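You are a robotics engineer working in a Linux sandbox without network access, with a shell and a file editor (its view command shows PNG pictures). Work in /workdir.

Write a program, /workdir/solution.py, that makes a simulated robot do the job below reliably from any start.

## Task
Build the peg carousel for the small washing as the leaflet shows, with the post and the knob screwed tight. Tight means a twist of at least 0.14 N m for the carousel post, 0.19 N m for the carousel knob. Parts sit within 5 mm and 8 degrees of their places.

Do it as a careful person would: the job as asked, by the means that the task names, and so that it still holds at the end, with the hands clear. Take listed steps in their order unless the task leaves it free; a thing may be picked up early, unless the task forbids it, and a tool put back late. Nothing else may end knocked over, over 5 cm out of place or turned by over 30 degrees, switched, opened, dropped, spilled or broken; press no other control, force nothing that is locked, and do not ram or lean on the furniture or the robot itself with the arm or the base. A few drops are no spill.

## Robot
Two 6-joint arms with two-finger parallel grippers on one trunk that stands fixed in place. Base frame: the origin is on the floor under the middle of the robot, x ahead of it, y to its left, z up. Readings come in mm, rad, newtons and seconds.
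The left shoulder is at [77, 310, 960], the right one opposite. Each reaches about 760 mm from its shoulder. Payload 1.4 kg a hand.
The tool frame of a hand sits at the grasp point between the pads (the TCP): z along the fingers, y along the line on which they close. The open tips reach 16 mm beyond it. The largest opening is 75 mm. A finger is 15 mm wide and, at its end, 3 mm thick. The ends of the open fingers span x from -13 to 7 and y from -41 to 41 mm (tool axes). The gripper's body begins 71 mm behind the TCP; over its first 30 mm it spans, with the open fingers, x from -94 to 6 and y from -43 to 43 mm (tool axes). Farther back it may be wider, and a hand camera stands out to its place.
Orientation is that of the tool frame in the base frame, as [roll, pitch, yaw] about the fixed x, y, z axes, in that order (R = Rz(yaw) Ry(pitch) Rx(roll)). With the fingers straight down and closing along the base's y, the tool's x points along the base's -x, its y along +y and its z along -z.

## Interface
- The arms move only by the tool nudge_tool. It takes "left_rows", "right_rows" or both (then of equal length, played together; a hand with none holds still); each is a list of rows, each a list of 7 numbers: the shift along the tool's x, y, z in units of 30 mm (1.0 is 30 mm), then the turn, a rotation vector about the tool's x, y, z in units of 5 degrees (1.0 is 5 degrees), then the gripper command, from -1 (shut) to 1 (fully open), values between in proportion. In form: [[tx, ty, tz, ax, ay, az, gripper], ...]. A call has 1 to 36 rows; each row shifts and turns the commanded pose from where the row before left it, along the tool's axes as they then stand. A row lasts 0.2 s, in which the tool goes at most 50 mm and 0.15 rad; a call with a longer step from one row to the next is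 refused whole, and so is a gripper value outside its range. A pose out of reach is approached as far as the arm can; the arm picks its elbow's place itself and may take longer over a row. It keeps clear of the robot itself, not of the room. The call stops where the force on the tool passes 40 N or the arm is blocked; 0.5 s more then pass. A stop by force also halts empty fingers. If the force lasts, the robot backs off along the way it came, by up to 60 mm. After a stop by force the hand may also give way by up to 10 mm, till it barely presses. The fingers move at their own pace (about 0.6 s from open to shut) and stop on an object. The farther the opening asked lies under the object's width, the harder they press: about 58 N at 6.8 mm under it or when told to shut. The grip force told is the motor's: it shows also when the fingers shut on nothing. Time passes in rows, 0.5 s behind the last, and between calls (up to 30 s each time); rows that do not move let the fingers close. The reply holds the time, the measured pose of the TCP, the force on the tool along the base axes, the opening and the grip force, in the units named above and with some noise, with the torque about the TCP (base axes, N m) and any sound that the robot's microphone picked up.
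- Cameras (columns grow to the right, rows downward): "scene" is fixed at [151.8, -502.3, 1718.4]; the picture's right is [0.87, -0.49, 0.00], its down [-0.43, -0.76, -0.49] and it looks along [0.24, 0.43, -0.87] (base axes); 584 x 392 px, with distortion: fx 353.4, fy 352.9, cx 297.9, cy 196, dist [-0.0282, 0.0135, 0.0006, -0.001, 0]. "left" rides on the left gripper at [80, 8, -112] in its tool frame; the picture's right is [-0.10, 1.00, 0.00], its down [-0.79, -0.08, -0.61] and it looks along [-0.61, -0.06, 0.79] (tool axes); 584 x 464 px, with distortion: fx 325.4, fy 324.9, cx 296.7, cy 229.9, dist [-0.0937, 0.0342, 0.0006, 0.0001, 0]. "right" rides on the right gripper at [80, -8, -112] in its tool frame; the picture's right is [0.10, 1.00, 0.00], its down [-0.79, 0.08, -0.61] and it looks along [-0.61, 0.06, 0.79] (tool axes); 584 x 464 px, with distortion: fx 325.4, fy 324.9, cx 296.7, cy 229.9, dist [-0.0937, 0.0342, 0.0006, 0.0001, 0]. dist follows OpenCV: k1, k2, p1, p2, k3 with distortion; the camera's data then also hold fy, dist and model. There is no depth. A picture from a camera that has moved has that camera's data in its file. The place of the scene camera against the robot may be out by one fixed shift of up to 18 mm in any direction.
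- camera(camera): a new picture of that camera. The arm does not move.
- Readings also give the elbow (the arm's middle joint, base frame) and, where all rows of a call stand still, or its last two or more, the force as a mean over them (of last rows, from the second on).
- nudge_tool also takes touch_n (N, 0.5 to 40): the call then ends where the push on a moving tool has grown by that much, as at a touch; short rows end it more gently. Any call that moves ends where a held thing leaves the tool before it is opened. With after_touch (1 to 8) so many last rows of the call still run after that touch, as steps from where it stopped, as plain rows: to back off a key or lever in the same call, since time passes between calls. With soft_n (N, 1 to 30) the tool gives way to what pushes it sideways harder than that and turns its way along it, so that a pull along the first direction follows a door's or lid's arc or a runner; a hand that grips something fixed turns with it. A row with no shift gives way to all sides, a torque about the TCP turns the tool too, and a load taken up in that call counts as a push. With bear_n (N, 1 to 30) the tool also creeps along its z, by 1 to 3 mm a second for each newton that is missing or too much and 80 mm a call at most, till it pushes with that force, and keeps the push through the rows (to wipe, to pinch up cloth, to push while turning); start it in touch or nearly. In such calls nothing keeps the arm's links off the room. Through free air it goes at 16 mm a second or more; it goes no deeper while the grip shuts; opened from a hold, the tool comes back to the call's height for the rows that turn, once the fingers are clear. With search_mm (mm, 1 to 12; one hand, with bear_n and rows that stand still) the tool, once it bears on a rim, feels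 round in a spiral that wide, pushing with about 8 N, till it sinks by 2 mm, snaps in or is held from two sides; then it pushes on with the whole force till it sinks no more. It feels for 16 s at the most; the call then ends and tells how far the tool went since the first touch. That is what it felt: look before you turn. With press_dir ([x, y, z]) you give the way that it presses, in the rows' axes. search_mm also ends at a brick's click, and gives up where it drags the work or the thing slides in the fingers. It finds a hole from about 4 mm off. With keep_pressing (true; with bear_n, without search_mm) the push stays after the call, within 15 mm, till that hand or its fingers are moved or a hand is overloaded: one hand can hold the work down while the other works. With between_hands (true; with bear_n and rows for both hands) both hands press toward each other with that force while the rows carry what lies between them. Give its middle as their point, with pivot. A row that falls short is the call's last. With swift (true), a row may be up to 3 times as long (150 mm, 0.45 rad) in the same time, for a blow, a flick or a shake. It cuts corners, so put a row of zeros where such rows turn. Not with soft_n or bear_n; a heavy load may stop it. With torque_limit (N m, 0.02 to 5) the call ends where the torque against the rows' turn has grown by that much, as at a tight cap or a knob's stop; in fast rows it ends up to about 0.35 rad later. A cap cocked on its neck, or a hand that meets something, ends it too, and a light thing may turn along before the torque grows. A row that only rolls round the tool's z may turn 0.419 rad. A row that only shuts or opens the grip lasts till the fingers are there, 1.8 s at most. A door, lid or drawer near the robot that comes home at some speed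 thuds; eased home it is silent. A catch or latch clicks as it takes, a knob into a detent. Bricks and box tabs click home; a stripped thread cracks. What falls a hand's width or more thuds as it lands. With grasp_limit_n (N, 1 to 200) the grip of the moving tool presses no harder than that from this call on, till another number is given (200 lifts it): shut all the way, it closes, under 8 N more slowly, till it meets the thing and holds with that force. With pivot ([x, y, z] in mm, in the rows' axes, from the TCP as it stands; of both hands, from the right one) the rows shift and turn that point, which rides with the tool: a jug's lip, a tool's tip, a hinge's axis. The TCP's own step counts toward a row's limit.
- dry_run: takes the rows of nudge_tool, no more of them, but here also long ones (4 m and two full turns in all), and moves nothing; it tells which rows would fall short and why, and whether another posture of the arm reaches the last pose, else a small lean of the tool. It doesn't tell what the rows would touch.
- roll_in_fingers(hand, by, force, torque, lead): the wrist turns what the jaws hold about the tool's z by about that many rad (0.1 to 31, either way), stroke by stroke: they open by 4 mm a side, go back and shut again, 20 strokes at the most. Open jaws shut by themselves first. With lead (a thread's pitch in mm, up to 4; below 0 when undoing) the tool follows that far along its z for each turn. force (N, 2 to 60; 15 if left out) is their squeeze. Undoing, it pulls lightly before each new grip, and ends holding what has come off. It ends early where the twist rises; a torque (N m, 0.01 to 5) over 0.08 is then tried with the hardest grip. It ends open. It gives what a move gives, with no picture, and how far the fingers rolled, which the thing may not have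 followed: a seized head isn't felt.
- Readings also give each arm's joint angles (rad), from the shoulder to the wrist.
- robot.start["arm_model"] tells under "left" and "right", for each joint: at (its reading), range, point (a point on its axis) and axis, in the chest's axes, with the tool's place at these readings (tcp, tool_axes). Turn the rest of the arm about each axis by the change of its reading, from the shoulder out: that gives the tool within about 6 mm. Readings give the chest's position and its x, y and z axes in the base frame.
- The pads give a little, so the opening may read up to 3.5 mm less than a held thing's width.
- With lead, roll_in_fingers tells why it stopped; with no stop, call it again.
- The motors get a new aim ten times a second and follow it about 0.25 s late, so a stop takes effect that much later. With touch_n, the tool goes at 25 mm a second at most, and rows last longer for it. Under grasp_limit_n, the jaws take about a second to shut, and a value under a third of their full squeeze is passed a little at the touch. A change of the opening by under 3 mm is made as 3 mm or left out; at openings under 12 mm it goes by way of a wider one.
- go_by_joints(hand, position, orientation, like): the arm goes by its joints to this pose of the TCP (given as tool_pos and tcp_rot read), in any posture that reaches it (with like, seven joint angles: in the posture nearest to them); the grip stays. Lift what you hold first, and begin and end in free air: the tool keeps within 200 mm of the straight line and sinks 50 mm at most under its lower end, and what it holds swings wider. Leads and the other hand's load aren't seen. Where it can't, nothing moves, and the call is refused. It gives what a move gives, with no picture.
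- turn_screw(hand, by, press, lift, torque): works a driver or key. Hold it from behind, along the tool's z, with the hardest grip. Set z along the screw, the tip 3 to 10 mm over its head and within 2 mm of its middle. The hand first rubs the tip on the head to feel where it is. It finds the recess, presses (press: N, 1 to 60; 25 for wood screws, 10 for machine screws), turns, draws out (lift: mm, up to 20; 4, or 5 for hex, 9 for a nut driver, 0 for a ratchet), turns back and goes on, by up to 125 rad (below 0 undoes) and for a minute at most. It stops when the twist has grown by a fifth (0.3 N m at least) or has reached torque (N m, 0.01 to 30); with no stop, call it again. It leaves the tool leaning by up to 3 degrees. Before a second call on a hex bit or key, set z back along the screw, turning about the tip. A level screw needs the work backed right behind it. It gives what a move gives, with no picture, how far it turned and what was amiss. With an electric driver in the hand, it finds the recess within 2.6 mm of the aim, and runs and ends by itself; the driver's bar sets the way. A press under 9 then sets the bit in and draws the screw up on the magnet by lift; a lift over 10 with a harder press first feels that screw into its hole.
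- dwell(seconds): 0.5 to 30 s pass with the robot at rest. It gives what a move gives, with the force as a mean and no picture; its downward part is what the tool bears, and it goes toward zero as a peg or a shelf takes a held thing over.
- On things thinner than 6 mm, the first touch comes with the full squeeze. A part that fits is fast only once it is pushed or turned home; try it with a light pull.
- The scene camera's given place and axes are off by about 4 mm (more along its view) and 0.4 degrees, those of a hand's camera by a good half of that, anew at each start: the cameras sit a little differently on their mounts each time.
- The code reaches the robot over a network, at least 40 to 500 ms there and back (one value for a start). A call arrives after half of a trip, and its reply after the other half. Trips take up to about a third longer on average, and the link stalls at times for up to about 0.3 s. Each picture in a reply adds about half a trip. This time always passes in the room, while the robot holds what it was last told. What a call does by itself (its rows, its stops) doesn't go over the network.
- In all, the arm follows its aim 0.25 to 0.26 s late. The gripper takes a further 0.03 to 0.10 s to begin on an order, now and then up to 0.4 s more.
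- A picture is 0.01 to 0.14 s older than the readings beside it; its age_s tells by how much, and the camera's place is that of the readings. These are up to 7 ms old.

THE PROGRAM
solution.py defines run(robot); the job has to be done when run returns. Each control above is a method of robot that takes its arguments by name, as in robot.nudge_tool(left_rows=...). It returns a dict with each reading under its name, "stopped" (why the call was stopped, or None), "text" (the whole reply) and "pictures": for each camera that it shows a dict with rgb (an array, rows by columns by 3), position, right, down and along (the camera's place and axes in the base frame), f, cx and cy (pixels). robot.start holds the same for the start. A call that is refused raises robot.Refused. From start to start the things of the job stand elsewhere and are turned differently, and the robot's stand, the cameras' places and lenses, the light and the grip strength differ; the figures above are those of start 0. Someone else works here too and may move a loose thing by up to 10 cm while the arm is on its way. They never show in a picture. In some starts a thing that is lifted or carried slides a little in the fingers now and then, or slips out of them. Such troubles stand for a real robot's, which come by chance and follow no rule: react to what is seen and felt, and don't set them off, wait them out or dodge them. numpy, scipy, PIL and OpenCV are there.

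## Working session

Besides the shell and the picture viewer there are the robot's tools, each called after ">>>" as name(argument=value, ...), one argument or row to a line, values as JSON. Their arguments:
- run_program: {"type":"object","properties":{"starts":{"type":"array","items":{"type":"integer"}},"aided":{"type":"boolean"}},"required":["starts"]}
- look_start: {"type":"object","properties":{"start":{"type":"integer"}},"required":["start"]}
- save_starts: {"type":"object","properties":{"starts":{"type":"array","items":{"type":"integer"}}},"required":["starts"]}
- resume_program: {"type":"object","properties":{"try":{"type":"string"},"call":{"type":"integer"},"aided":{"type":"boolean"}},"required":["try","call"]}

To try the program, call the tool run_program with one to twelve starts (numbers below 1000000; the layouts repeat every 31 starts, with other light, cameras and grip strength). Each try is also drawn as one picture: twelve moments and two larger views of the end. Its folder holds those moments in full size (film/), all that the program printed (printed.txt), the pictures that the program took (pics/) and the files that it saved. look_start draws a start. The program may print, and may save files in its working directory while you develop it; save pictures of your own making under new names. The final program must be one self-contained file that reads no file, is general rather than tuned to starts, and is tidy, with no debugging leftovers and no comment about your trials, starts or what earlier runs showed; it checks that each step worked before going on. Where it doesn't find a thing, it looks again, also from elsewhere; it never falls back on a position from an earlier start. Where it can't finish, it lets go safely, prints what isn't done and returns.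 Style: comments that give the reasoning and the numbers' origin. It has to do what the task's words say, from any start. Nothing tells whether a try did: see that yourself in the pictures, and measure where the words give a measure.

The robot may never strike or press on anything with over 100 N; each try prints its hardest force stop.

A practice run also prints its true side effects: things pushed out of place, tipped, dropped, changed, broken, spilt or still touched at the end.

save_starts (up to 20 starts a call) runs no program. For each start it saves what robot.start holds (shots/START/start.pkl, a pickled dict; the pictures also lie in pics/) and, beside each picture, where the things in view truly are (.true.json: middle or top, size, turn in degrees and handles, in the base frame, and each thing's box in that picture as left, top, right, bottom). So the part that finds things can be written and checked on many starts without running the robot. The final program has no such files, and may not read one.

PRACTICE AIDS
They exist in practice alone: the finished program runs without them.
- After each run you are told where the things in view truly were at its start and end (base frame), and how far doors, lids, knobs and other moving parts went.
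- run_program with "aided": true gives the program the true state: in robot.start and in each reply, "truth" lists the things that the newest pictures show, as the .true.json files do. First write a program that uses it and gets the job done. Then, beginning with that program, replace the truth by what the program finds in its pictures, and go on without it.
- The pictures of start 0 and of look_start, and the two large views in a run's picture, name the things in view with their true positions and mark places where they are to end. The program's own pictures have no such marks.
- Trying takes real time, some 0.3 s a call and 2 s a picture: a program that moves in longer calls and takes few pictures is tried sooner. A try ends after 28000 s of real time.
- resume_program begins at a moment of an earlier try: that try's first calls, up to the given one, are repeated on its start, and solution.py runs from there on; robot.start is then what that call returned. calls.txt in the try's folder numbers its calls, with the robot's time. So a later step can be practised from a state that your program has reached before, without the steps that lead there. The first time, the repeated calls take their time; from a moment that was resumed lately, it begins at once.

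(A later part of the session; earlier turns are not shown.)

```bash
cd /workdir/dev; cat src/c_picture.py src/d_world.py
```

```text
# ---------------------------------------------------------------------------------- pictures

class Picture:
    """A picture with its lens model and the measures of edges and colours that the fits need."""
    BINS, PAD = 12, 64

    def __init__(self, data):
        self.rgb = data["rgb"]
        self.focal, self.centre = np.array([data["f"], data["fy"]]), np.array([data["cx"], data["cy"]])
        self.dist = np.array(data["dist"], float)
        u, _, v = np.linalg.svd(np.array([data["right"], data["down"], data["along"]], float).T)
        self.given = pose(u @ v, data["position"])
        self.pose = self.given
        self.smooth = cv2.GaussianBlur(self.rgb.astype(np.float32), (0, 0), 0.6)
        self.maps = {}

    def halved(self):
        """The picture at half the size, in which a shape matches though it is some percent too large or small."""
        small = copy.copy(self)
        small.rgb = cv2.resize(self.rgb, None, fx=0.5, fy=0.5, interpolation=cv2.INTER_AREA)
        small.focal, small.centre, small.maps = self.focal / 2, (self.centre - 0.5) / 2, {}
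        small.smooth = small.rgb.astype(np.float32)
        return small

    def pixels(self, X):
        """Where points of the camera's frame show."""
        n = X[..., :2] / np.maximum(X[..., 2:], 1e-3)
        x, y = n[..., 0], n[..., 1]
        r = np.minimum(x * x + y * y, 3)
        k1, k2, p1, p2 = self.dist[:4]
        g = 1 + k1 * r + k2 * r * r
        return self.centre + self.focal * np.stack(
            [x * g + 2 * p1 * x * y + p2 * (r + 2 * x * x), y * g + p1 * (r + 2 * y * y) + 2 * p2 * x * y], -1)

    def project(self, points):
        return self.pixels(apply(inv(self.pose), points))

    def on_level(self, pixels, z):
        """Where the rays through these pixels meet the height z."""
        K = np.array([[self.focal[0], 0, self.centre[0]], [0, self.focal[1], self.centre[1]], [0, 0, 1]])
        n = cv2.undistortPoints(np.array(pixels, float).reshape(-1, 1, 2), K, self.dist).reshape(-1, 2)
        rays = np.c_[n, np.ones(len(n))] @ self.pose[:3, :3].T
        return self.pose[:3, 3] + rays * ((z - self.pose[2, 3]) / np.minimum(rays[:, 2], -1e-3))[:, None]

    def shows(self, u, margin=4):
        return ((u > margin) & (u < np.array(self.rgb.shape[1::-1]) - 1 - margin)).all(-1)

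    @staticmethod
    def sample(image, u):
        u = np.clip(u, -10, 2000).astype(np.float32)
        if u.ndim == 2:
            return Picture.sample(image, u[:, None])[:, 0]
        return cv2.remap(image, u[..., 0], u[..., 1], cv2.INTER_LINEAR, borderMode=cv2.BORDER_REPLICATE)

    def edge_pixels(self, X, tangents):
        """For edge points: the pixel, the normal there, and the pixels that 1 mm of the edge takes up."""
        u = self.pixels(X)
        t = (self.pixels(X + 0.1 * tangents) - u) * 10
        length = np.maximum(np.linalg.norm(t, axis=-1), 1e-9)
        return u, np.stack([-t[..., 1], t[..., 0]], -1) / length[..., None], length

    def pixel_rates(self, X):
        """How the pixels of points move for each mm along the camera's axes."""
        u = self.pixels(X)
        return np.stack([self.pixels(X + 0.01 * e) - u for e in np.eye(3)], -1) * 100

    def find_edges(self, u, normals, reach):
        """The offset along its normal of the likeliest edge near each pixel, and its contrast."""
        k = int(2 * reach) + 3
        d = np.arange(-k, k + 1) * 0.5
        grid, along = u[:, None] + d[None, :, None] * normals[:, None], normals[:, None, ::-1] * [1, -1]
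        colour = sum(self.sample(self.smooth, grid + s * along) for s in (-1, 0, 1)) / 3
        g, d = np.linalg.norm(colour[:, 2:] - colour[:, :-2], axis=2), d[1:-1]
        peak = (g[:, 1:-1] >= g[:, :-2]) & (g[:, 1:-1] > g[:, 2:])
        merit = peak * np.minimum(g[:, 1:-1], 25) * np.exp(-0.5 * (d[1:-1] / (0.6 * reach)) ** 2)
        i, j = np.arange(len(u)), merit.argmax(1) + 1
        a, b, c = g[i, j - 1], g[i, j], g[i, j + 1]
        return d[j] + 0.25 * np.clip((a - c) / np.minimum(a - 2 * b + c, -1e-6), -1, 1), b * (merit.max(1) > 0)

    def edge_maps(self):
        """For each of 12 directions, how much each pixel (padded) looks like an edge with that normal."""
        if "edges" not in self.maps:
            image = cv2.GaussianBlur(self.smooth, (0, 0), 0.9)
            gx, gy = cv2.Sobel(image, -1, 1, 0) / 8, cv2.Sobel(image, -1, 0, 1) / 8
            xx, yy, xy = (gx * gx).sum(2), (gy * gy).sum(2), (gx * gy).sum(2)
            g, angle = np.sqrt(xx + yy), 0.5 * np.arctan2(2 * xy, xx - yy)
            maps = [g / (g + 6) * np.square(np.square(np.square(np.cos(angle - np.float32(np.pi * k / self.BINS)))))
                    for k in range(self.BINS)]
            self.maps["edges"] = np.stack([np.pad(m, self.PAD) for m in maps])
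        return self.maps["edges"]

    def bins(self, normals):
        return np.round(np.arctan2(normals[..., 1], normals[..., 0]) / np.pi * self.BINS).astype(int) % self.BINS

    def shifted_mean(self, maps, layers, u, reach):
        """The mean of padded maps at the pixels u, for each shift of up to reach pixels."""
        total = np.zeros((2 * reach + 1,) * 2, np.float32)
        near = self.shows(u, reach + 1 - self.PAD)
        for k, (x, y) in zip(layers[near], np.round(u[near]).astype(int) + self.PAD):
            total += maps[k, y - reach:y + reach + 1, x - reach:x + reach + 1]
        return total / len(u)

    def colour_map(self, colour):
        """0 to 1 for each pixel. The bounds part teal and yellow from the brown wood and the grey trays."""
        if colour not in self.maps:
            r, g, b = cv2.split(self.smooth + 4)
            if colour == "teal":
                level = np.minimum((g - r) / g - 0.10, (b - r) / g - 0.04) * 12
            elif colour == "yellow":
                level = np.minimum((g - b) / g - 0.2 - 1.2 * np.maximum(0.86 - g / r, 0), g / r - 0.66) * 12
            else:
                level = np.minimum(np.minimum(b, g) / r - 0.6, r / g - 0.85) * 12 * (g > 70)
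            self.maps[colour] = np.clip(level, 0, 1)
        return self.maps[colour]


def unhidden(X, bodies):
    """The indices of the points X (camera frame) that none of the bodies (shape, pose there) hides."""
    keep = np.arange(len(X))
    for shape, T in bodies:
        corners = apply(T, shape.corners)
        if not len(keep) or not len(corners) or corners[:, 2].max() < 0:
            continue
        near = np.arange(len(keep))
        if corners[:, 2].min() > 5:
            box, x = corners[:, :2] / corners[:, 2:], X[keep, :2] / X[keep, 2:]
            near = np.flatnonzero((x > box.min(0)).all(1) & (x < box.max(0)).all(1))
        if len(near):
            back = inv(T)
            keep = np.delete(keep, near[shape.hides(back[:3, 3], apply(back, X[keep[near]]))])
    return keep


def seen_edges(picture, shape, T, others):
    """The edge points and tangents (in its own frame) that show of a shape at T in the camera's frame."""
    points, tangents = shape.edges(inv(T)[:3, 3])
    X = apply(T, points)
    u, _, length = picture.edge_pixels(X, tangents @ T[:3, :3].T)
    keep = np.flatnonzero((X[:, 2] > 20) & picture.shows(u) & (length * X[:, 2] > 0.25 * picture.focal[0]))
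    keep = keep[unhidden(X[keep], [(shape, T)] + others)]
    return points[keep], tangents[keep]


def colour_share(picture, shape, T, others):
    """The share of a shape's unhidden core that shows its colour; 1 where that can't be told."""
    if shape.colour is None:
        return 1.0
    X = apply(T, shape.core)
    X = X[(X[:, 2] > 20) & picture.shows(picture.pixels(X))]
    X = X[unhidden(X, others)]
    return float(picture.sample(picture.colour_map(shape.colour), picture.pixels(X)).mean()) if len(X) > 3 else 1.0


class Fit:
    """The pose of a shape against the camera that best joins its edges with a guess and its covariance.

    step is the change from the guess, in the shape's axes. info and pull are the edges' own normal
    equations for that step, and quality is the share of the edges that were found where they belong.
    """
    EDGE_SIGMA = 0.7  # px; an edge point scatters by 0.3 px, but neighbours err alike

    def __init__(self, picture, shape, guess, cov, others):
        self.picture, self.shape, self.guess, self.others = picture, shape, guess, others
        self.root = np.linalg.cholesky(cov + spread(1e-3, 1e-3))
        self.step, self.quality, self.colour = np.zeros(6), 0.0, 0.0
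        self.points, self.tangents = seen_edges(picture, shape, guess, others)
        self.count = len(self.points)
        if self.count < 12:
            return
        trials = [self.refine(step, reaches) for step, reaches in self.starts()]
        self.step = max(trials, key=lambda t: t[0] - 0.002 * np.sum(np.linalg.solve(self.root, t[1]) ** 2))[1]
        self.points, self.tangents = seen_edges(picture, shape, self.pose(), others)
        self.count = len(self.points)
        if self.count >= 12:
            self.quality, self.step, self.info, self.pull = self.refine(self.step, (2, 1.5))
            self.colour = colour_share(picture, shape, self.pose(), others)

    def pose(self, step=None):
        return self.guess @ from_step(self.step if step is None else step)

    def good(self, least=0.52):
        """Shade can take the colour from pale parts, but not from teal or yellow ones."""
        return self.quality > least and (self.colour > 0.3 or self.shape.colour == "pale")

    def share(self):
        """How much of the shape is in the picture and not hidden by others."""
        return self.count / len(self.shape.own_edges(inv(self.pose())[:3, 3], 10000)[0])

    def rates(self, T, points):
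        """How the pixels of points move with a step of the shape: n by 2 by 6."""
        J = self.picture.pixel_rates(apply(T, points)) @ T[:3, :3]
        return np.concatenate([J, np.cross(points[:, None], J)], 2)

    def starts(self):
        """Steps to refine from: a search over shifts in the picture and over the largest other motions."""
        every = slice(None, None, 1 + len(self.points) // 150)
        points, tangents = self.points[every], self.tangents[every]
        G = self.rates(self.guess, points) @ self.root
        shift = G.mean(0)
        rest = (G - shift).reshape(-1, 6)
        sizes, modes = np.linalg.eigh(rest.T @ rest / len(points))
        sizes = np.sqrt(np.maximum(sizes, 0))
        shift_cov = shift @ shift.T + 0.25 * np.eye(2)
        reach = int(min(3.5 * np.sqrt(np.linalg.eigvalsh(shift_cov)[1]) + 1, 45))
        if reach < 4 and sizes[-1] < 0.8:
            return [(np.zeros(6), (3, 2))]
        grids = [np.linspace(-2, 2, 1 + 2 * min(int(size * 0.8), most)) if size > 1.25 else [0]
                 for size, most in zip(sizes[:-4:-1], (4, 2, 1))]
        offsets = np.stack(np.meshgrid(*[np.arange(-reach, reach + 1)] * 2), -1)
        found = []
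        for weights in itertools.product(*grids):
            z = modes[:, :-4:-1] @ weights
            z -= shift.T @ np.linalg.solve(shift_cov, shift @ z)
            T = self.pose(self.root @ z)
            u, normals, _ = self.picture.edge_pixels(apply(T, points), tangents @ T[:3, :3].T)
            scores = self.picture.shifted_mean(self.picture.edge_maps(), self.picture.bins(normals), u, reach)
            scores -= 0.003 * (((offsets @ np.linalg.inv(shift_cov)) * offsets).sum(-1) + z @ z)
            best = np.unravel_index(scores.argmax(), scores.shape)
            found.append((scores[best], self.root @ (z + shift.T @ np.linalg.solve(shift_cov, offsets[best]))))
        found.sort(key=lambda f: -f[0])
        return [(step, (4, 3, 3, 2, 2) if sizes[-1] > 1 else (3, 2, 2)) for _, step in found[:3]]

    def refine(self, step, reaches):
        for reach in reaches:
            T = self.pose(step)
            u, normals, length = self.picture.edge_pixels(apply(T, self.points), self.tangents @ T[:3, :3].T)
            offset, contrast = self.picture.find_edges(u, normals, reach)
            J = np.einsum("nk,nkj->nj", normals, self.rates(T, self.points))
            J[:, :3] = J[:, :3] @ rot(step[3:]).T
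            room = np.minimum(length * self.shape.spacing / 3, 1)  # samples closer than 3 px tell the same
            trust = room * np.clip((contrast - 2) / 14, 0, 1) * self.picture.shows(u) / self.EDGE_SIGMA ** 2
            target, miss = offset + J @ step, offset
            for _ in range(3):
                weight = trust / (1 + (3 * miss / reach) ** 2) ** 2
                info, pull = J.T @ (J * weight[:, None]), J.T @ (weight * target)
                step = self.root @ np.linalg.solve(np.eye(6) + self.root.T @ info @ self.root, self.root.T @ pull)
                miss = target - J @ step
        quality = np.sum(room * np.clip((contrast - 2) / 6, 0, 1) * np.exp(-miss ** 2)) / room.sum()
        return float(quality), step, info, pull


# -------------------------------------------------------------------------------- the filter

class Thing:
    """A part or a tray. T is its pose in the base frame, or in the tool frame of the hand that holds it."""

    def __init__(self, kind, T, index):
        self.kind, self.shape, self.T, self.index = kind, SHAPES[kind], T, index
        self.holder = None
        self.fitted = False  # it is on the carousel
        self.doubted = False  # it is no longer where T says; it stays an obstacle there till it is found again
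        self.sight = None  # what the newest picture showed of it: True, False (it isn't there) or None

    def lies(self):
        return tilt_of(self.T) > 45


class World:
    """An error-state Kalman filter over the poses of all things and the errors of both arms.

    An arm's errors are: an offset of each joint, a shift of its base, the sag of each joint under the
    arm's weight, the seat of its camera, some play in each joint that fades as the arm moves on, and
    the noise of the newest reading.
    """
    OFFSET, SHIFT, SAG, SEAT, PLAY, NOISE = (slice(*s) for s in itertools.pairwise((0, 6, 9, 15, 21, 27, 33)))
    PLAY_SIGMA = np.array([0.1, 0.1, 0.12, 0.15, 0.2, 0.25]) * DEG
    NOISE_SIGMA = np.r_[[0.3] * 3, [0.06 * DEG] * 3]
    # The task gives 2 to 6 degrees at the hand (mostly from the wrist), and 2 mm and 0.25 degrees for a camera.
    PRIOR = np.r_[np.array([0.7, 1, 1.3, 3, 2.5, 2.5]) * DEG, [9] * 3, 1e-5, 0.003, 0.003, 0.01, 0.01, 0.01,
                  [2.2] * 3, [0.25 * DEG] * 3, PLAY_SIGMA, NOISE_SIGMA]

    def __init__(self, mounts, joints):
        self.mounts, self.joints = mounts, dict(joints)
        self.index = {side: np.arange(33) + 33 * k for k, side in enumerate(BASES)}
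        self.errors = {side: np.zeros(33) for side in BASES}
        self.cov = np.diag(np.tile(self.PRIOR, 2) ** 2)
        self.things = []
        self.charted = TABLE_Z + 225  # below this height there may be things not yet found; the post is the tallest

    # The arms

    def fading(self, side, q):
        return np.exp(-np.abs(q - self.joints[side]).sum() / 0.8)

    def bent(self, side, q, torques):
        e = self.errors[side]
        return e[self.OFFSET] + e[self.SAG] * torques + e[self.PLAY] * self.fading(side, q)

    def true_chain(self, side, q):
        """chain() as the arm truly stands when its joints read q."""
        T, points, axes = chain(side, q + self.bent(side, q, weight_torques(*chain(side, q))))
        shift = self.errors[side][self.SHIFT]
        return moved(T, shift), points + shift, axes

    def tool(self, side):
        return self.true_chain(side, self.joints[side])[0] @ from_step(self.errors[side][self.NOISE])

    def joints_for(self, side, T):
        """What the joints have to read for the tool to be truly at T."""
        true = joints_for(side, moved(T, -self.errors[side][self.SHIFT]))
        torques = weight_torques(*chain(side, true))
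        return true - self.bent(side, true - self.bent(side, true, torques), torques)

    def rough_joints(self, side, T):
        e = self.errors[side]
        return joints_for(side, at(*-e[self.SHIFT]) @ T) - e[self.OFFSET]

    def joint_room(self, side, q):
        """The commands end at the joints' read range, and the stops are where the joints truly are."""
        return np.minimum(joint_room(q), joint_room(q + self.errors[side][self.OFFSET] * [0, 0, 0, 1, 1, 1]))

    def follow(self, side, q):
        """Takes a new reading of the joints."""
        for part, keep, sigma in ((self.PLAY, self.fading(side, q), self.PLAY_SIGMA), (self.NOISE, 0, self.NOISE_SIGMA)):
            index = self.index[side][part]
            self.errors[side][part] *= keep
            self.cov[index] *= keep
            self.cov[:, index] *= keep
            self.cov[index, index] += (1 - keep ** 2) * sigma ** 2
        self.joints[side] = q

    def tool_rates(self, side):
        """The step of the tool, in its own axes, for a change of the state."""
        q = self.joints[side]
        T, points, axes = self.true_chain(side, q)
        back = T[:3, :3].T
        J = np.r_[back @ np.cross(axes, T[:3, 3] - points).T, back @ axes.T]
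        rates = np.zeros((6, len(self.cov)))
        rates[:, self.index[side]] = np.c_[J, np.r_[back, np.zeros((3, 3))], J * weight_torques(*chain(side, q)),
                                           np.zeros((6, 6)), J, np.eye(6)]
        return rates

    def mount(self, side):
        return self.mounts[side] @ from_step(self.errors[side][self.SEAT])

    # The things

    def all(self, kind, **state):
        return [t for t in self.things if t.kind == kind and all(getattr(t, k) == v for k, v in state.items())]

    def one(self, kind):
        return next(iter(self.all(kind)), None)

    def place(self, thing):
        return self.tool(thing.holder) @ thing.T if thing.holder else thing.T

    def unit(self, index):
        return np.eye(len(self.cov))[index]

    def place_rates(self, thing):
        rates = self.unit(thing.index)
        return rates + adjoint(inv(thing.T)) @ self.tool_rates(thing.holder) if thing.holder else rates

    def redefine(self, thing, T, rates, noise, holder=None):
        """Gives a thing a new pose whose error is rates times the state's error, plus noise."""
        row = rates @ self.cov
        own = row @ rates.T + noise
        self.cov[thing.index], self.cov[:, thing.index] = row, row.T
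        self.cov[np.ix_(thing.index, thing.index)] = own
        thing.T, thing.holder = T, holder

    def add(self, kind, T, noise):
        thing = Thing(kind, T, np.arange(6) + len(self.cov))
        self.cov = np.pad(self.cov, (0, 6))
        self.things.append(thing)
        self.reset(thing, T, noise)
        return thing

    def remove(self, thing):
        self.cov = np.delete(np.delete(self.cov, thing.index, 0), thing.index, 1)
        self.things.remove(thing)
        for other in self.things:
            other.index = other.index - 6 * (other.index[0] > thing.index[0])

    def floor(self, point, kind=None):
        """The height on which a part at that point would rest. Till the trays are found, all but the foot is on one."""
        trays = self.all("arm tray") + self.all("peg tray")
        over = any((np.abs(apply(inv(tray.T), point)[:2]) < (130, 165)).all() for tray in trays)
        return TRAY_Z if over or len(trays) < 2 and kind != "foot" else TABLE_Z

    def reset(self, thing, T, noise):
        self.redefine(thing, T, np.zeros((6, len(self.cov))), noise)

    def seat(self, thing, parent, T, noise):
        """The thing now lies at T in its parent's frame."""
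        self.redefine(thing, self.place(parent) @ T, adjoint(inv(T)) @ self.place_rates(parent), noise)

    def take(self, thing, side, noise):
        T = inv(self.tool(side)) @ self.place(thing)
        self.redefine(thing, T, self.place_rates(thing) - adjoint(inv(T)) @ self.tool_rates(side), noise, side)

    def leave(self, thing, noise):
        self.redefine(thing, self.place(thing), self.place_rates(thing), noise)

    def loosen(self, things, noise, frame=None, motion=np.eye(4)):
        """The things have moved as one body, by a motion with that noise, both in the given frame."""
        frame = things[0].T if frame is None else frame
        rates = np.zeros((len(self.cov), 6))
        for thing in things:
            thing.T = frame @ motion @ inv(frame) @ thing.T
            rates[thing.index] = adjoint(inv(thing.T) @ frame)
        self.cov += rates @ noise @ rates.T

    def update(self, rates, info, pull):
        """Takes in a measurement of rates times the state, given by its normal equations."""
        across = self.cov @ rates.T
        gain = across @ np.linalg.inv(np.eye(len(info)) + info @ rates @ across)
        change = gain @ pull
        self.cov -= gain @ info @ across.T
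        self.cov = (self.cov + self.cov.T) / 2
        for side in BASES:
            self.errors[side] += change[self.index[side]]
        for thing in self.things:
            thing.T = thing.T @ from_step(change[thing.index])

    def measure(self, rates, values, sigmas):
        info = np.diag(1 / np.square(np.ones(len(rates)) * sigmas))
        self.update(np.array(rates), info, info @ values)

    # Pictures

    def in_camera(self, side, thing):
        """A thing's pose in a hand camera's frame and its rates; the tool frame itself for no thing."""
        mount = self.mount(side)
        if thing is None:
            T, rates = inv(mount), np.zeros((6, len(self.cov)))
        elif thing.holder == side:
            T, rates = inv(mount) @ thing.T, self.unit(thing.index)
        else:
            T = inv(self.tool(side) @ mount) @ self.place(thing)
            rates = self.place_rates(thing) - adjoint(inv(mount @ T)) @ self.tool_rates(side)
        return T, rates - adjoint(inv(T)) @ self.unit(self.index[side][self.SEAT])

    def bodies(self, side, openings, but=()):
        """All that may hide something from a hand's camera, with the poses in that camera's frame."""
        back = inv(self.tool(side) @ self.mount(side))
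        return ([(cached(hand_outline, round(openings[s])), back @ self.tool(s)) for s in BASES]
                + [(t.shape, back @ self.place(t)) for t in self.things if t not in but and t.kind != "leaflet"])

    def fit(self, picture, side, thing, others, extra=0, shape=None):
        T, rates = self.in_camera(side, thing)
        fit = Fit(picture, shape or thing.shape, T, rates @ self.cov @ rates.T + extra, others)
        fit.state_rates = rates
        return fit

    def see(self, picture, side, openings, focus=()):
        """Fits what a hand camera's picture shows, the largest first, as that narrows the search for the rest."""
        for thing in self.things:
            thing.sight = None
            if thing.holder:
                self.loosen([thing], spread(0.1, 0.15), thing.T @ inv(thing.T))
        if openings[side] > 40:
            fit = self.fit(picture, side, None, [], shape=finger_edges(openings[side]))
            if fit.quality > 0.55:
                self.accept(fit)
        sizes = {}
        for thing in self.things:
            T = self.in_camera(side, thing)[0]
            points = seen_edges(picture, thing.shape, T, self.bodies(side, openings, [thing]))[0]
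            if len(points) >= 12 and thing.kind != "leaflet":
                sizes[thing] = np.sum(thing.shape.spacing / apply(T, points)[:, 2])
        order = sorted(sizes, key=sizes.get, reverse=True)
        for thing in order[:8] + [t for t in order[8:] if t in focus or t.holder]:
            others = self.bodies(side, openings, [thing])
            fit = self.fit(picture, side, thing, others)
            if fit.count >= 12 and not fit.good() and (thing in focus or thing.holder):
                fit = self.fit_wider(picture, side, thing, others) or fit
            if fit.count >= 12:
                thing.sight = fit.good()
                if thing.sight:
                    self.accept(fit)
                if thing.shape.colour and thing not in self.carousel()[1:] and not thing.holder and fit.share() > 0.5:
                    thing.doubted = not thing.sight and (thing.doubted or min(fit.quality, fit.colour) < 0.33)
        picture.pose = self.tool(side) @ self.mount(side)

    def carousel(self):
        return self.all("foot") + [t for t in self.things if t.fitted]

    def rotor(self):
        """The parts that turn on the post."""
        return [t for t in self.things if t.fitted and t.kind in ("hub", "arm", "peg")]

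    def spun(self, thing, angle):
        """Where a thing would be with the hub turned by that angle."""
        if angle and thing in self.rotor():
            hub = self.one("hub").T
            return hub @ at(yaw=angle) @ inv(hub) @ thing.T
        return self.place(thing)

    def fit_wider(self, picture, side, thing, others):
        """Looks for a thing as if it had slid in the fingers or been pushed on the table; None if that isn't so."""
        if thing.holder:
            group, frame, noise = [thing], np.eye(4), spread(5, 4)
        elif thing.fitted and thing.kind == "post":  # its two long edges would match any others
            return None
        elif thing in self.carousel():
            group, frame, noise = self.carousel(), self.one("foot").T, spread([7, 7, 0], 0)
        else:
            group, frame, noise = [thing], at(*thing.T[:3, 3]), spread([7, 7, 0], [0, 0, 7])
        A = adjoint(inv(thing.T) @ frame)
        if not self.fit(picture, side, thing, others, A @ noise @ A.T).good(0.6):
            return None
        self.loosen(group, noise, frame)
        return self.fit(picture, side, thing, others)

    def shaken(self, mm, degrees=0):
        """The carousel was touched: it may have slid that far, and its hub may have turned that much."""
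        self.loosen(self.carousel(), spread([mm, mm, 0], 0), self.one("foot").T)
        if degrees and self.rotor():
            self.loosen(self.rotor(), spread(0, [0, 0, degrees]), self.one("hub").T)

    def rocked(self, arms):
        """These fitted arms may have rocked in their sockets, with their pegs."""
        for arm in arms:
            pegs = [peg for peg in self.all("peg", fitted=True) if apart(peg.T, arm.T @ at(EYE_X)) < 20]
            self.loosen([arm] + pegs, spread(0.2, 1.2), arm.T @ at(TENON_X, 0, 11))

    def accept(self, fit):
        """Takes in a fit, but with no more weight than the shapes' own accuracy of about 0.15 mm deserves."""
        centre = fit.points.mean(0)
        size = 2 * np.sqrt(((fit.points - centre) ** 2).sum(1).mean())
        ray = centre - inv(fit.guess)[:3, 3]
        floor = spread(0.08, 0.15 / size / DEG)
        floor[:3, :3] += np.outer(ray, ray) * (0.15 / size) ** 2
        A = adjoint(at(*centre))
        damping = np.linalg.inv(np.eye(6) + fit.info @ A @ floor @ A.T)
        self.update(fit.state_rates, damping @ fit.info, damping @ fit.pull)


CACHE = {}


def cached(function, *arguments):
    key = (function, arguments)
    if key not in CACHE:
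        CACHE[key] = function(*arguments)
    return CACHE[key]
```

```bash
cd /workdir/dev; cat src/e_finder.py src/f_hands.py
```

```text
# ---------------------------------------------------------------------------- finding things

KIT = {"dish": 1, "arm": 6, "knob": 1, "peg": 6, "hub": 1, "disc": 1, "foot": 1, "post": 1}  # the surest to find first
# The ways a part rests on a flat floor, each with the yaws in which it looks different.
ROUND, HALVES = [0], (range(0, 180, 6), range(180, 360, 6))
RESTS = {kind: [(np.eye(4), ROUND)] for kind in ("dish", "knob", "disc", "foot")}
RESTS["hub"] = [(np.eye(4), range(0, 60, 6))]
# An arm lies with its eye on a rest, with its eye on the floor, or on either side.
RESTS["arm"] = list(itertools.product([np.eye(4), at(-48.5) @ turn(y=10.4) @ at(48.5)]
                                      + [at(z=6.8) @ turn(y=-1.8) @ turn(x=side) for side in (-90, 90)], HALVES))
RESTS["peg"] = [(np.eye(4), range(0, 180, 30))] + [
    (at(z=half) @ turn(y=90 - (10.5 - half) * 1.15) @ turn(z=roll), range(0, 360, 12)) for half, roll in ((6.5, 0), (4.9, 90))]
RESTS["post"] = [(np.eye(4), ROUND)] + [(at(z=11) @ turn(y=90), yaws) for yaws in HALVES]
TRAYS = {"arm tray": ("arm", ARM_RESTS), "peg tray": ("peg", PEG_HOLDERS)}
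YAW_SIGMA = {"arm": 5, "hub": 5, "peg": 20}  # the other parts are round


class Finder:
    """Searches one picture of a hand camera for the things that the world doesn't know."""
    CELL = 16  # px of the halved picture: so far a shape can be shifted and still look the same

    def __init__(self, world, picture, side, openings, least_share):
        self.world, self.picture, self.side, self.openings = world, picture, side, openings
        self.least_share = least_share  # of a thing has to show; where much is hidden, a wrong pose may fit as well
        self.small = picture.halved()

    def known(self):
        return [t for t in self.world.things if t.kind in KIT and not t.doubted]

    def prepare(self, kind):
        """Maps of the kind's colour and of edges, kept to where the table isn't hidden by the hands or by known parts."""
        small = self.small
        small.pose = self.world.tool(self.side) @ self.world.mount(self.side)
        height, width = small.rgb.shape[:2]
        points = small.on_level(np.stack(np.meshgrid(np.arange(width), np.arange(height)), -1), TRAY_Z)
        bodies = self.world.bodies(self.side, self.openings, [t for t in self.world.things if t not in self.known()])
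        free = np.zeros((height, width), np.float32)
        free.flat[unhidden(apply(inv(small.pose), points), bodies)] = 1
        self.tints = np.pad(small.colour_map(SHAPES[kind].colour) * free, small.PAD)[None]
        self.edges = small.edge_maps() * np.pad(cv2.dilate(free, np.ones((3, 3))), small.PAD)

    def matches(self, kind, pixel, reach):
        """For each way to rest, the best (score, pixel, pose) of a part whose middle shows within reach of a pixel."""
        shape, small, found = SHAPES[kind], self.small, []

        def resting(u, yaw):
            spot = small.on_level(u, TRAY_Z + middle[2])[0]
            return at(*small.on_level(u, self.world.floor(spot, kind) + middle[2])[0], yaw) @ at(*-middle) @ rest

        for rest, yaws in RESTS[kind]:
            middle, best = apply(rest, shape.middle), (0,)
            frame = inv(small.pose) @ resting(pixel, 0) @ inv(rest) @ at(*middle)
            for yaw in yaws:
                T = frame @ at(yaw=yaw) @ at(*-middle) @ rest
                u = small.pixels(apply(T, shape.core))
                share = small.shifted_mean(self.tints, np.zeros(len(u), int), u, reach)
                if share.max() > 0.45:
                    points, tangents = shape.own_edges(inv(T)[:3, 3], 100)
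                    u, normals, _ = small.edge_pixels(apply(T, points), tangents @ T[:3, :3].T)
                    scores = small.shifted_mean(self.edges, small.bins(normals), u, reach) * share
                    shift = np.array(np.unravel_index(scores.argmax(), scores.shape))[::-1] - reach
                    best = max(best, (scores.max(), pixel + shift, yaw), key=lambda b: b[0])
            if best[0] > 0.2:
                found.append((*best[:2], resting(*best[1:])))
        return found

    def guesses(self, kind):
        """The matches of all cells that hold some of the kind's colour and are near enough to tell, the best first."""
        small, reach, found = self.small, self.CELL, []
        for y, x in itertools.product(*(range(reach, n + reach, 2 * reach) for n in small.rgb.shape[:2])):
            around = self.tints[0, y + small.PAD - 2 * reach:, x + small.PAD - 2 * reach:][:4 * reach, :4 * reach]
            if np.linalg.norm(small.on_level((x, y), TRAY_Z)[0] - small.pose[:3, 3]) < 620 and around.sum() > 12:
                found += self.matches(kind, np.array([x, y]), reach)
        return sorted(found, key=lambda f: -f[0])

    def trial(self, kind, T):
        """Adds a thing at about T and fits it. Its direction from the camera is known better than its place."""
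        world, middle = self.world, SHAPES[kind].middle
        A = adjoint(inv(T) @ at(*apply(T, middle)))
        lies = tilt_of(T) > 45
        noise = spread([100, 100, 1 if lies else 0.15], [2 * lies + 0.2] * 2 + [5 if lies else YAW_SIGMA.get(kind, 0.01)])
        thing = world.add(kind, T, A @ noise @ A.T)
        X, rates = world.in_camera(self.side, thing)
        rates = self.picture.pixel_rates(apply(X, middle)) @ X[:3, :3] @ np.c_[np.eye(3), -skew(middle)] @ rates
        world.measure(rates, np.zeros(2), 3.0)
        others = world.bodies(self.side, self.openings, [t for t in world.things if t is thing or t.doubted])
        if kind == "peg" and not lies and not world.one("peg tray"):
            others.append((SLEEVE, X))
        return thing, world.fit(self.picture, self.side, thing, others)

    def merit(self, kind, T):
        """The quality of the fit near T, 0 if it's of another colour; and how much of it is in the open."""
        thing, fit = self.trial(kind, T)
        self.world.remove(thing)
        hands = self.world.bodies(self.side, self.openings, self.world.things)
        in_view = len(seen_edges(self.picture, thing.shape, fit.pose(), hands)[0]) / max(fit.count, 1)
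        return fit.quality * (fit.colour > 0.5 and fit.share() > 0.35), fit.share() * in_view

    def find(self, kind):
        """Adds new things of a kind one by one, as each makes the camera's pose surer for the next."""
        world, core, done = self.world, SHAPES[kind].core, []

        def taken(T):
            return any(np.mean(t.shape.distance(apply(inv(world.place(t)) @ T, core)) < 3) > 0.25 for t in self.known())

        if len(world.all(kind, doubted=False)) == KIT[kind]:
            return
        self.prepare(kind)
        for _, pixel, _ in self.guesses(kind):
            if len(world.all(kind, doubted=False)) == KIT[kind] or len(done) > KIT[kind] + 5:
                return
            if any(np.linalg.norm(pixel - u) < 5 for u in done):
                continue
            tried = [(*self.merit(kind, T), T) for _, _, T in self.matches(kind, pixel, 5) if not taken(T)]
            if not tried:
                continue
            done.append(pixel)
            note("find", kind, pixel, " ".join("%.2f/%.1f/%.0f" % (m, s, tilt_of(T)) for m, s, T in tried))
            merit, share, T = max(tried, key=lambda t: t[0])
            if merit > (0.78 if kind == "arm" else 0.66) and share > self.least_share:
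                thing, fit = self.trial(kind, T)
                world.accept(fit)
                if len(world.all(kind)) > KIT[kind]:
                    world.remove(min(world.all(kind, doubted=True), key=lambda t: apart(t.T, thing.T)))
                self.prepare(kind)

    def find_tray(self, name):
        """Finds a tray by the parts that stand in its places; where several poses suit them, by its own edges."""
        world, (kind, places) = self.world, TRAYS[name]
        standing = [t for t in world.all(kind) if tilt_of(t.T) < 5]
        if world.one(name) or len(standing) < 4:
            return
        real, nominal = np.array([t.T[:2, 3] for t in standing]), np.array([T[:2, 3] for T in places])
        poses = {}
        for yaw, spot, place in itertools.product(range(0, 360, 4), real, nominal):
            gaps = cdist(real - spot, (nominal - place) @ at(yaw=yaw)[:2, :2].T)
            pairs = np.argwhere(gaps < 12)
            if len(pairs) >= 4:
                a, b = real[pairs[:, 0]] @ [1, 1j], nominal[pairs[:, 1]] @ [1, 1j]
                turning = np.exp(1j * np.angle(np.vdot(b - b.mean(), a - a.mean())))
                middle = a.mean() - turning * b.mean()
                T = at(middle.real, middle.imag, TRAY_Z, np.angle(turning) / DEG)
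                poses[pairs.tobytes()] = T, len(pairs)
        best = (0,)
        most = max((count for _, count in poses.values()), default=0)
        for T, count in (p for p in poses.values() if p[1] == most):
            on_it = sum((np.abs(apply(inv(T), t.T[:3, 3])[:2]) < (130, 165)).all() for t in self.known())
            if kind == "peg" or sum(abs(wrap(yaw_of(t.T) - yaw_of(T))) < 20 for t in standing) >= 4:
                tray = self.add_tray(name, T, standing[0])
                fit = world.fit(self.picture, self.side, tray, world.bodies(self.side, self.openings, [tray]))
                world.remove(tray)
                note("tray", name, T[:2, 3], yaw_of(T), count, on_it, fit.quality)
                best = max(best, (fit.quality + 0.1 * on_it, fit.quality, T), key=lambda b: b[0])
        if best[0] and best[1] > 0.3:
            tray = self.add_tray(name, best[2], standing[0])
            for thing, place in itertools.product(standing if kind == "peg" else (), places):
                if apart(thing.T, tray.T @ place) < 8:
                    world.seat(thing, tray, place, spread([0.6, 0.6, 0.1], [1.5, 1.5, 3]))
            world.see(self.picture, self.side, self.openings, [tray])

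    def add_tray(self, name, T, beside):
        tray = self.world.add(name, T, np.zeros((6, 6)))
        self.world.seat(tray, beside, inv(beside.T) @ T, np.zeros((6, 6)))
        rates = np.diag([1.0, 1, 0, 0, 0, 0]) @ self.world.place_rates(tray)  # it shares the part's level error only
        self.world.redefine(tray, T, rates, spread([2.5, 2.5, 0.1], [0.05, 0.05, 1.5]))
        return tray

    def find_post(self):
        """The post is too plain for the search in cells, so it is tried in its holder first."""
        tray = self.world.one("peg tray")
        if tray and not self.world.one("post"):
            post = self.world.add("post", tray.T @ POST_HOLDER, np.zeros((6, 6)))
            self.world.seat(post, tray, POST_HOLDER, spread([1, 1, 0.1], [1.2, 1.2, 0.01]))
            self.world.see(self.picture, self.side, self.openings, [post])
            post.doubted = not post.sight

    def find_all(self):
        for kind in KIT:
            if kind == "post":
                for name in TRAYS:
                    self.find_tray(name)
                self.find_post()
            if kind != "post" or self.world.one("post"):
                self.find(kind)


# ------------------------------------------------------------------------------------- hands

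def read_pose(reply, side):
    return pose(Rotation.from_euler("xyz", reply[side + "_tcp_rot"]).as_matrix(), reply[side + "_tool_pos"])


def eased(n):
    """n fractions of a way that begins and ends slowly."""
    t = np.arange(1, n + 1) / n
    return t - 0.7 * np.sin(2 * np.pi * t) / (2 * np.pi)


class Room:
    """What one hand has to keep clear of: the table, the things, the trunk and the other arm."""
    # The trunk as dry_run shows it: a beam up to this x and z, and the shoulders and chest as balls on it.
    BEAM = np.array([150, 895])
    TRUNK = np.array([(60, y, z, 45) for y in (-300, 300) for z in (920, 960, 1000)] + [(0, 0, 930, 70), (0, 0, 1000, 70)])

    def __init__(self, hand, ignore=(), other=True, spin=0):
        self.world, self.side = hand.world, hand.side
        self.other = np.r_[self.TRUNK, hand.other.balls()] if other else self.TRUNK
        things = [t for t in self.world.things if t not in ignore and t.holder != self.side]
        self.bodies = [(t.shape, inv(self.world.spun(t, spin))) for t in things]

    def clearance(self, q, local):
        """The least gap (mm, up to 40) of an arm whose joints read q and whose hand is these balls."""
        T, points, axes = self.world.true_chain(self.side, q)
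        links = link_balls(points, axes)
        centres, radii = np.r_[apply(T, local[:, :3]), links[:, :3]], np.r_[local[:, 3], links[:, 3]]
        gap = min(40.0, (centres[:, 2] - radii).min() - self.world.charted,
                  (np.linalg.norm(np.maximum(centres[:, ::2] - self.BEAM, 0), axis=1) - radii).min(),
                  (cdist(centres, self.other[:, :3]) - radii[:, None] - self.other[:, 3]).min() - 10)
        for shape, back in self.bodies:
            p = apply(back, centres)
            near = np.linalg.norm(np.maximum(np.maximum(shape.low - p, p - shape.high), 0), axis=1) - radii < gap
            if near.any():
                gap = min(gap, (shape.distance(p[near]) - radii[near]).min())
        return gap


class Hand:
    """One arm. Its poses are true ones; the filter's errors turn them into what has to be commanded."""
    LAG = np.array([0.12, 0.3, 0.25, 0.45, 0.5, 0.55]) * DEG  # friction leaves a joint so far behind
    # How far a joint has to come in one direction for its lag to be the same each time.
    RUN_UP = np.array([1.1, 1.2, 1.2, 1.6, 1.8, 2.0]) * DEG
    LEVERS = np.array([450, 450, 400, 250, 170, 100])  # mm that the hand goes for a rad of each joint

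    def __init__(self, rig, side):
        self.rig, self.world, self.side = rig, rig.world, side
        self.command, self.sure = read_pose(rig.reply, side), False  # the robot's commanded pose
        self.asked = 75.0  # the opening that the fingers are told
        self.width, self.home = 0.0, None  # the width that they gripped last, and where that thing came from
        self.way = np.zeros(6)  # the way (-1 to 1) that each joint is told to lead
        self.bias, self.arrivals = np.zeros(6), 0  # what the arrivals at this place have taught

    @property
    def other(self):
        return self.rig.hands["left" if self.side == "right" else "right"]

    @property
    def held(self):
        return next((t for t in self.world.things if t.holder == self.side), None)

    def holds(self):
        """Whether the fingers still stand on a thing of the width that they took; the pads give by up to 3.5 mm."""
        return self.reading("opening") > max(self.width - 5, 0.6)

    def reading(self, name):
        return self.rig.reply[f"{self.side}_{name}"]

    def tool(self):
        return self.world.tool(self.side)

    def joints(self, T):
        return self.world.joints_for(self.side, T)

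    def reaches(self, T, spare=0.02):
        return self.world.joint_room(self.side, self.joints(T)) > spare

    def outline(self, opening=None, load=None):
        """The hand's balls and those of its load (shape, pose in the tool frame), in the tool frame."""
        balls = cached(hand_balls, round(self.reading("opening") if opening is None else opening))
        load = load or (self.held and (self.held.shape, self.held.T))
        return np.r_[balls, np.c_[apply(load[1], load[0].skin), np.zeros(len(load[0].skin))]] if load else balls

    def balls(self, q=None):
        T, points, axes = self.world.true_chain(self.side, self.world.joints[self.side] if q is None else q)
        local = self.outline()
        local = np.r_[local[local[:, 3] > 10], local[local[:, 3] <= 10][::6] + [0, 0, 0, 6]]
        return np.r_[np.c_[apply(T, local[:, :3]), local[:, 3]], link_balls(points, axes)]

    # Commands

    def send(self, path, **options):
        """Plays these joint angles, one for each row, and tells why the robot stopped, if it did."""
        poses, last = [], self.command
        for q in path:
            poses += between(last, chain(self.side, q)[0], 46, 8)
            last = poses[-1]
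        for first in range(0, len(poses), 36):
            rows = []
            for T in poses[first:first + 36]:
                step = to_step(inv(self.command) @ T)
                rows.append([float(v) for v in (*step[:3] / 30, *step[3:] / DEG / 5, self.asked / 37.5 - 1)])
                self.command = T
            reply = self.rig.call("nudge_tool", **{self.side + "_rows": rows}, **options)
            if reply["stopped"]:  # the robot then takes the measured pose for its command
                self.command, self.sure = read_pose(reply, self.side), False
                return reply["stopped"]
            if any(name.startswith(self.side + " hand out of reach") for name in reply):
                self.command = chain(self.side, self.world.joints[self.side] + self.bias + self.way * self.LAG)[0]
                self.sure = False
                raise Trouble("the arm fell short of a pose")
        return None

    def settle(self):
        """Rows are steps from the robot's command, which isn't told. After a stop it is set anew, in free air."""
        if not self.sure:
            angles = Rotation.from_matrix(self.command[:3, :3]).as_euler("xyz")
            try:
                self.rig.call("go_by_joints", hand=self.side, position=self.command[:3, 3].tolist(),
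                              orientation=angles.tolist(), like=self.reading("joint angles"))
                self.sure = True
            except self.rig.robot.Refused:
                pass

    def commanded(self):
        return joints_for(self.side, self.command)

    def run(self, corners, pace=32, **options):
        """Goes through these joint angles, slowing down at each; pace is the mean mm a row."""
        path, last = [], self.commanded()
        for q in corners:
            n = int(np.ceil(np.linalg.norm((q - last) * self.LEVERS) / pace + 0.01))
            path += [last + t * (q - last) for t in eased(n)]
            last = q
        return self.send(path, **options)

    def set_opening(self, opening, **options):
        self.asked = float(np.clip(opening, 0, 75))
        self.send([self.commanded()], **options)

    def glide(self, poses, **options):
        """Follows these poses, one for each row, with each joint told to lead by its friction's lag."""
        path, last = [], self.commanded() - self.bias - self.way * self.LAG
        for T in poses:
            q = self.joints(T)
            self.way = np.clip(self.way + (q - last) / (0.15 * DEG), -1, 1)
            path.append(q + self.bias + self.way * self.LAG)
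            last = q
        return self.send(path, **options)

    def aim(self):
        """The true pose that the command stands for."""
        return self.world.true_chain(self.side, self.commanded() - self.bias - self.way * self.LAG)[0]

    def slide(self, T, pace=12, **options):
        return self.glide(between(self.aim(), T, pace, pace / 3), **options)

    def arrive(self, T, onward=-UP, point=(0, 0, 0), within=0.5, tries=3):
        """Brings a point of the tool frame to its place at T; a try scatters by about 0.5 mm.

        Each try takes the same run-up, in the way that each joint will go on (onward), and adds a
        share of what was missing the last time.
        """
        q = self.joints(T)
        ahead = self.joints(moved(T, 5 * onward)) - q
        self.way = np.where(np.abs(ahead) > 0.03 * DEG, np.sign(ahead), np.where(self.way < 0, -1.0, 1.0))
        for _ in range(tries):
            aim = q + self.bias + self.way * self.LAG
            if self.send([aim - self.way * self.RUN_UP * k for k in (1, 1, 0.5, 0.15, 0)]):
                raise Trouble("the hand met something")
            self.arrivals += 1
            gain = max(1 / self.arrivals, 0.4)
            self.bias = np.clip(self.bias + gain * (q - self.world.joints[self.side]), -2 * DEG, 2 * DEG)
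            miss = np.linalg.norm((apply(self.tool(), point) - apply(T, point)) * [1, 1, 0.4])
            if miss < within:
                break
        return miss

    # Ways through the room

    def route(self, goal, local, room):
        """The corners of a clear way to these joint angles: the shortest over poses higher up and farther in."""
        nodes = [self.world.joints[self.side], goal]
        ends = [self.world.true_chain(self.side, q)[0] for q in nodes]
        gaps = [room.clearance(q, local) for q in nodes]
        for T, up, inward in itertools.product(ends, (0, 35, 80, 140, 220), (-50, 0, 50, 110, 190)):
            out = (T[:3, 3] - BASES[self.side]) * [1, 1, 0]
            radius = np.linalg.norm(out)
            for pitch in (0, 15, 30, 45) if radius - inward > 170 else ():
                q = self.joints(pose(rot(np.cross(out, UP) / radius * pitch * DEG) @ T[:3, :3],
                                     T[:3, 3] + up * UP - inward * out / radius))
                if self.world.joint_room(self.side, q) > 0.03:
                    nodes += [q] if room.clearance(q, local) > 14 else []
                    break

        def clear(a, b):
            n = int(np.linalg.norm((b - a) * self.LEVERS) / 14) + 2
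            for t in sorted(np.arange(1, n) / n, key=lambda t: abs(t - 0.5)):
                q = a + t * (b - a)
                # 14 mm cover the arm's lag and swing; near its ends the way may be as tight as they are.
                needed = min(14, *(g - 1 + 0.15 * np.linalg.norm((q - e) * self.LEVERS) for g, e in zip(gaps, nodes)))
                if room.clearance(q, local) < needed:
                    return False
            return True

        cost, checked = cdist(np.array(nodes) * self.LEVERS, np.array(nodes) * self.LEVERS) + 40, set()
        while True:
            length, before = dijkstra(cost, indices=1, return_predecessors=True)
            if np.isinf(length[0]):
                return None
            path = [0]
            while path[-1] != 1:
                path.append(before[path[-1]])
            for edge in zip(path, path[1:]):
                if edge not in checked and not clear(*(nodes[i] for i in edge)):
                    cost[edge] = cost[edge[::-1]] = np.inf
                    break
                checked.add(edge)
            else:
                return [nodes[i] for i in path[1:]]

    def travel(self, T, opening=None):
        """Goes to T by a clear way; the fingers take the opening on the way."""
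        widest = max(self.reading("opening"), opening or 0)
        local = np.r_[self.outline(), self.outline(widest)] if widest > self.reading("opening") + 3 else self.outline()
        corners = self.route(self.joints(T), local, Room(self)) if self.reaches(T, 0) else None
        if corners is None:
            raise NoWay("there is no clear way for the hand")
        if opening is not None:
            self.asked = opening
        self.settle()
        self.way, self.bias, self.arrivals = np.zeros(6), np.zeros(6), 0
        if self.run(corners):
            raise Trouble("the hand met something")


class Rig:
    """The robot's two hands and cameras, with the filter that is fed by them."""

    def __init__(self, robot):
        self.robot, self.reply = robot, robot.start
        mounts = {s: inv(read_pose(self.reply, s)) @ Picture(self.reply["pictures"][s]).given for s in BASES}
        self.world = World(mounts, {s: joints_for(s, read_pose(self.reply, s)) for s in BASES})
        self.hands = {side: Hand(self, side) for side in BASES}

    def call(self, name, **arguments):
        self.reply = getattr(self.robot, name)(**arguments)
        for side in BASES:
            self.world.follow(side, joints_for(side, read_pose(self.reply, side)))
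        return self.reply

    def openings(self):
        return {side: hand.reading("opening") for side, hand in self.hands.items()}

    def shoot(self, hand):
        picture = Picture(self.robot.camera(camera=hand.side)["pictures"][hand.side])
        self.world.follow(hand.side, joints_for(hand.side, picture.given @ inv(self.world.mounts[hand.side])))
        return picture

    def look(self, hand, *focus):
        """Takes a picture and fits the fingers, then the things in focus and the largest others."""
        picture = self.shoot(hand)
        self.world.see(picture, hand.side, self.openings(), focus)
        return picture
```

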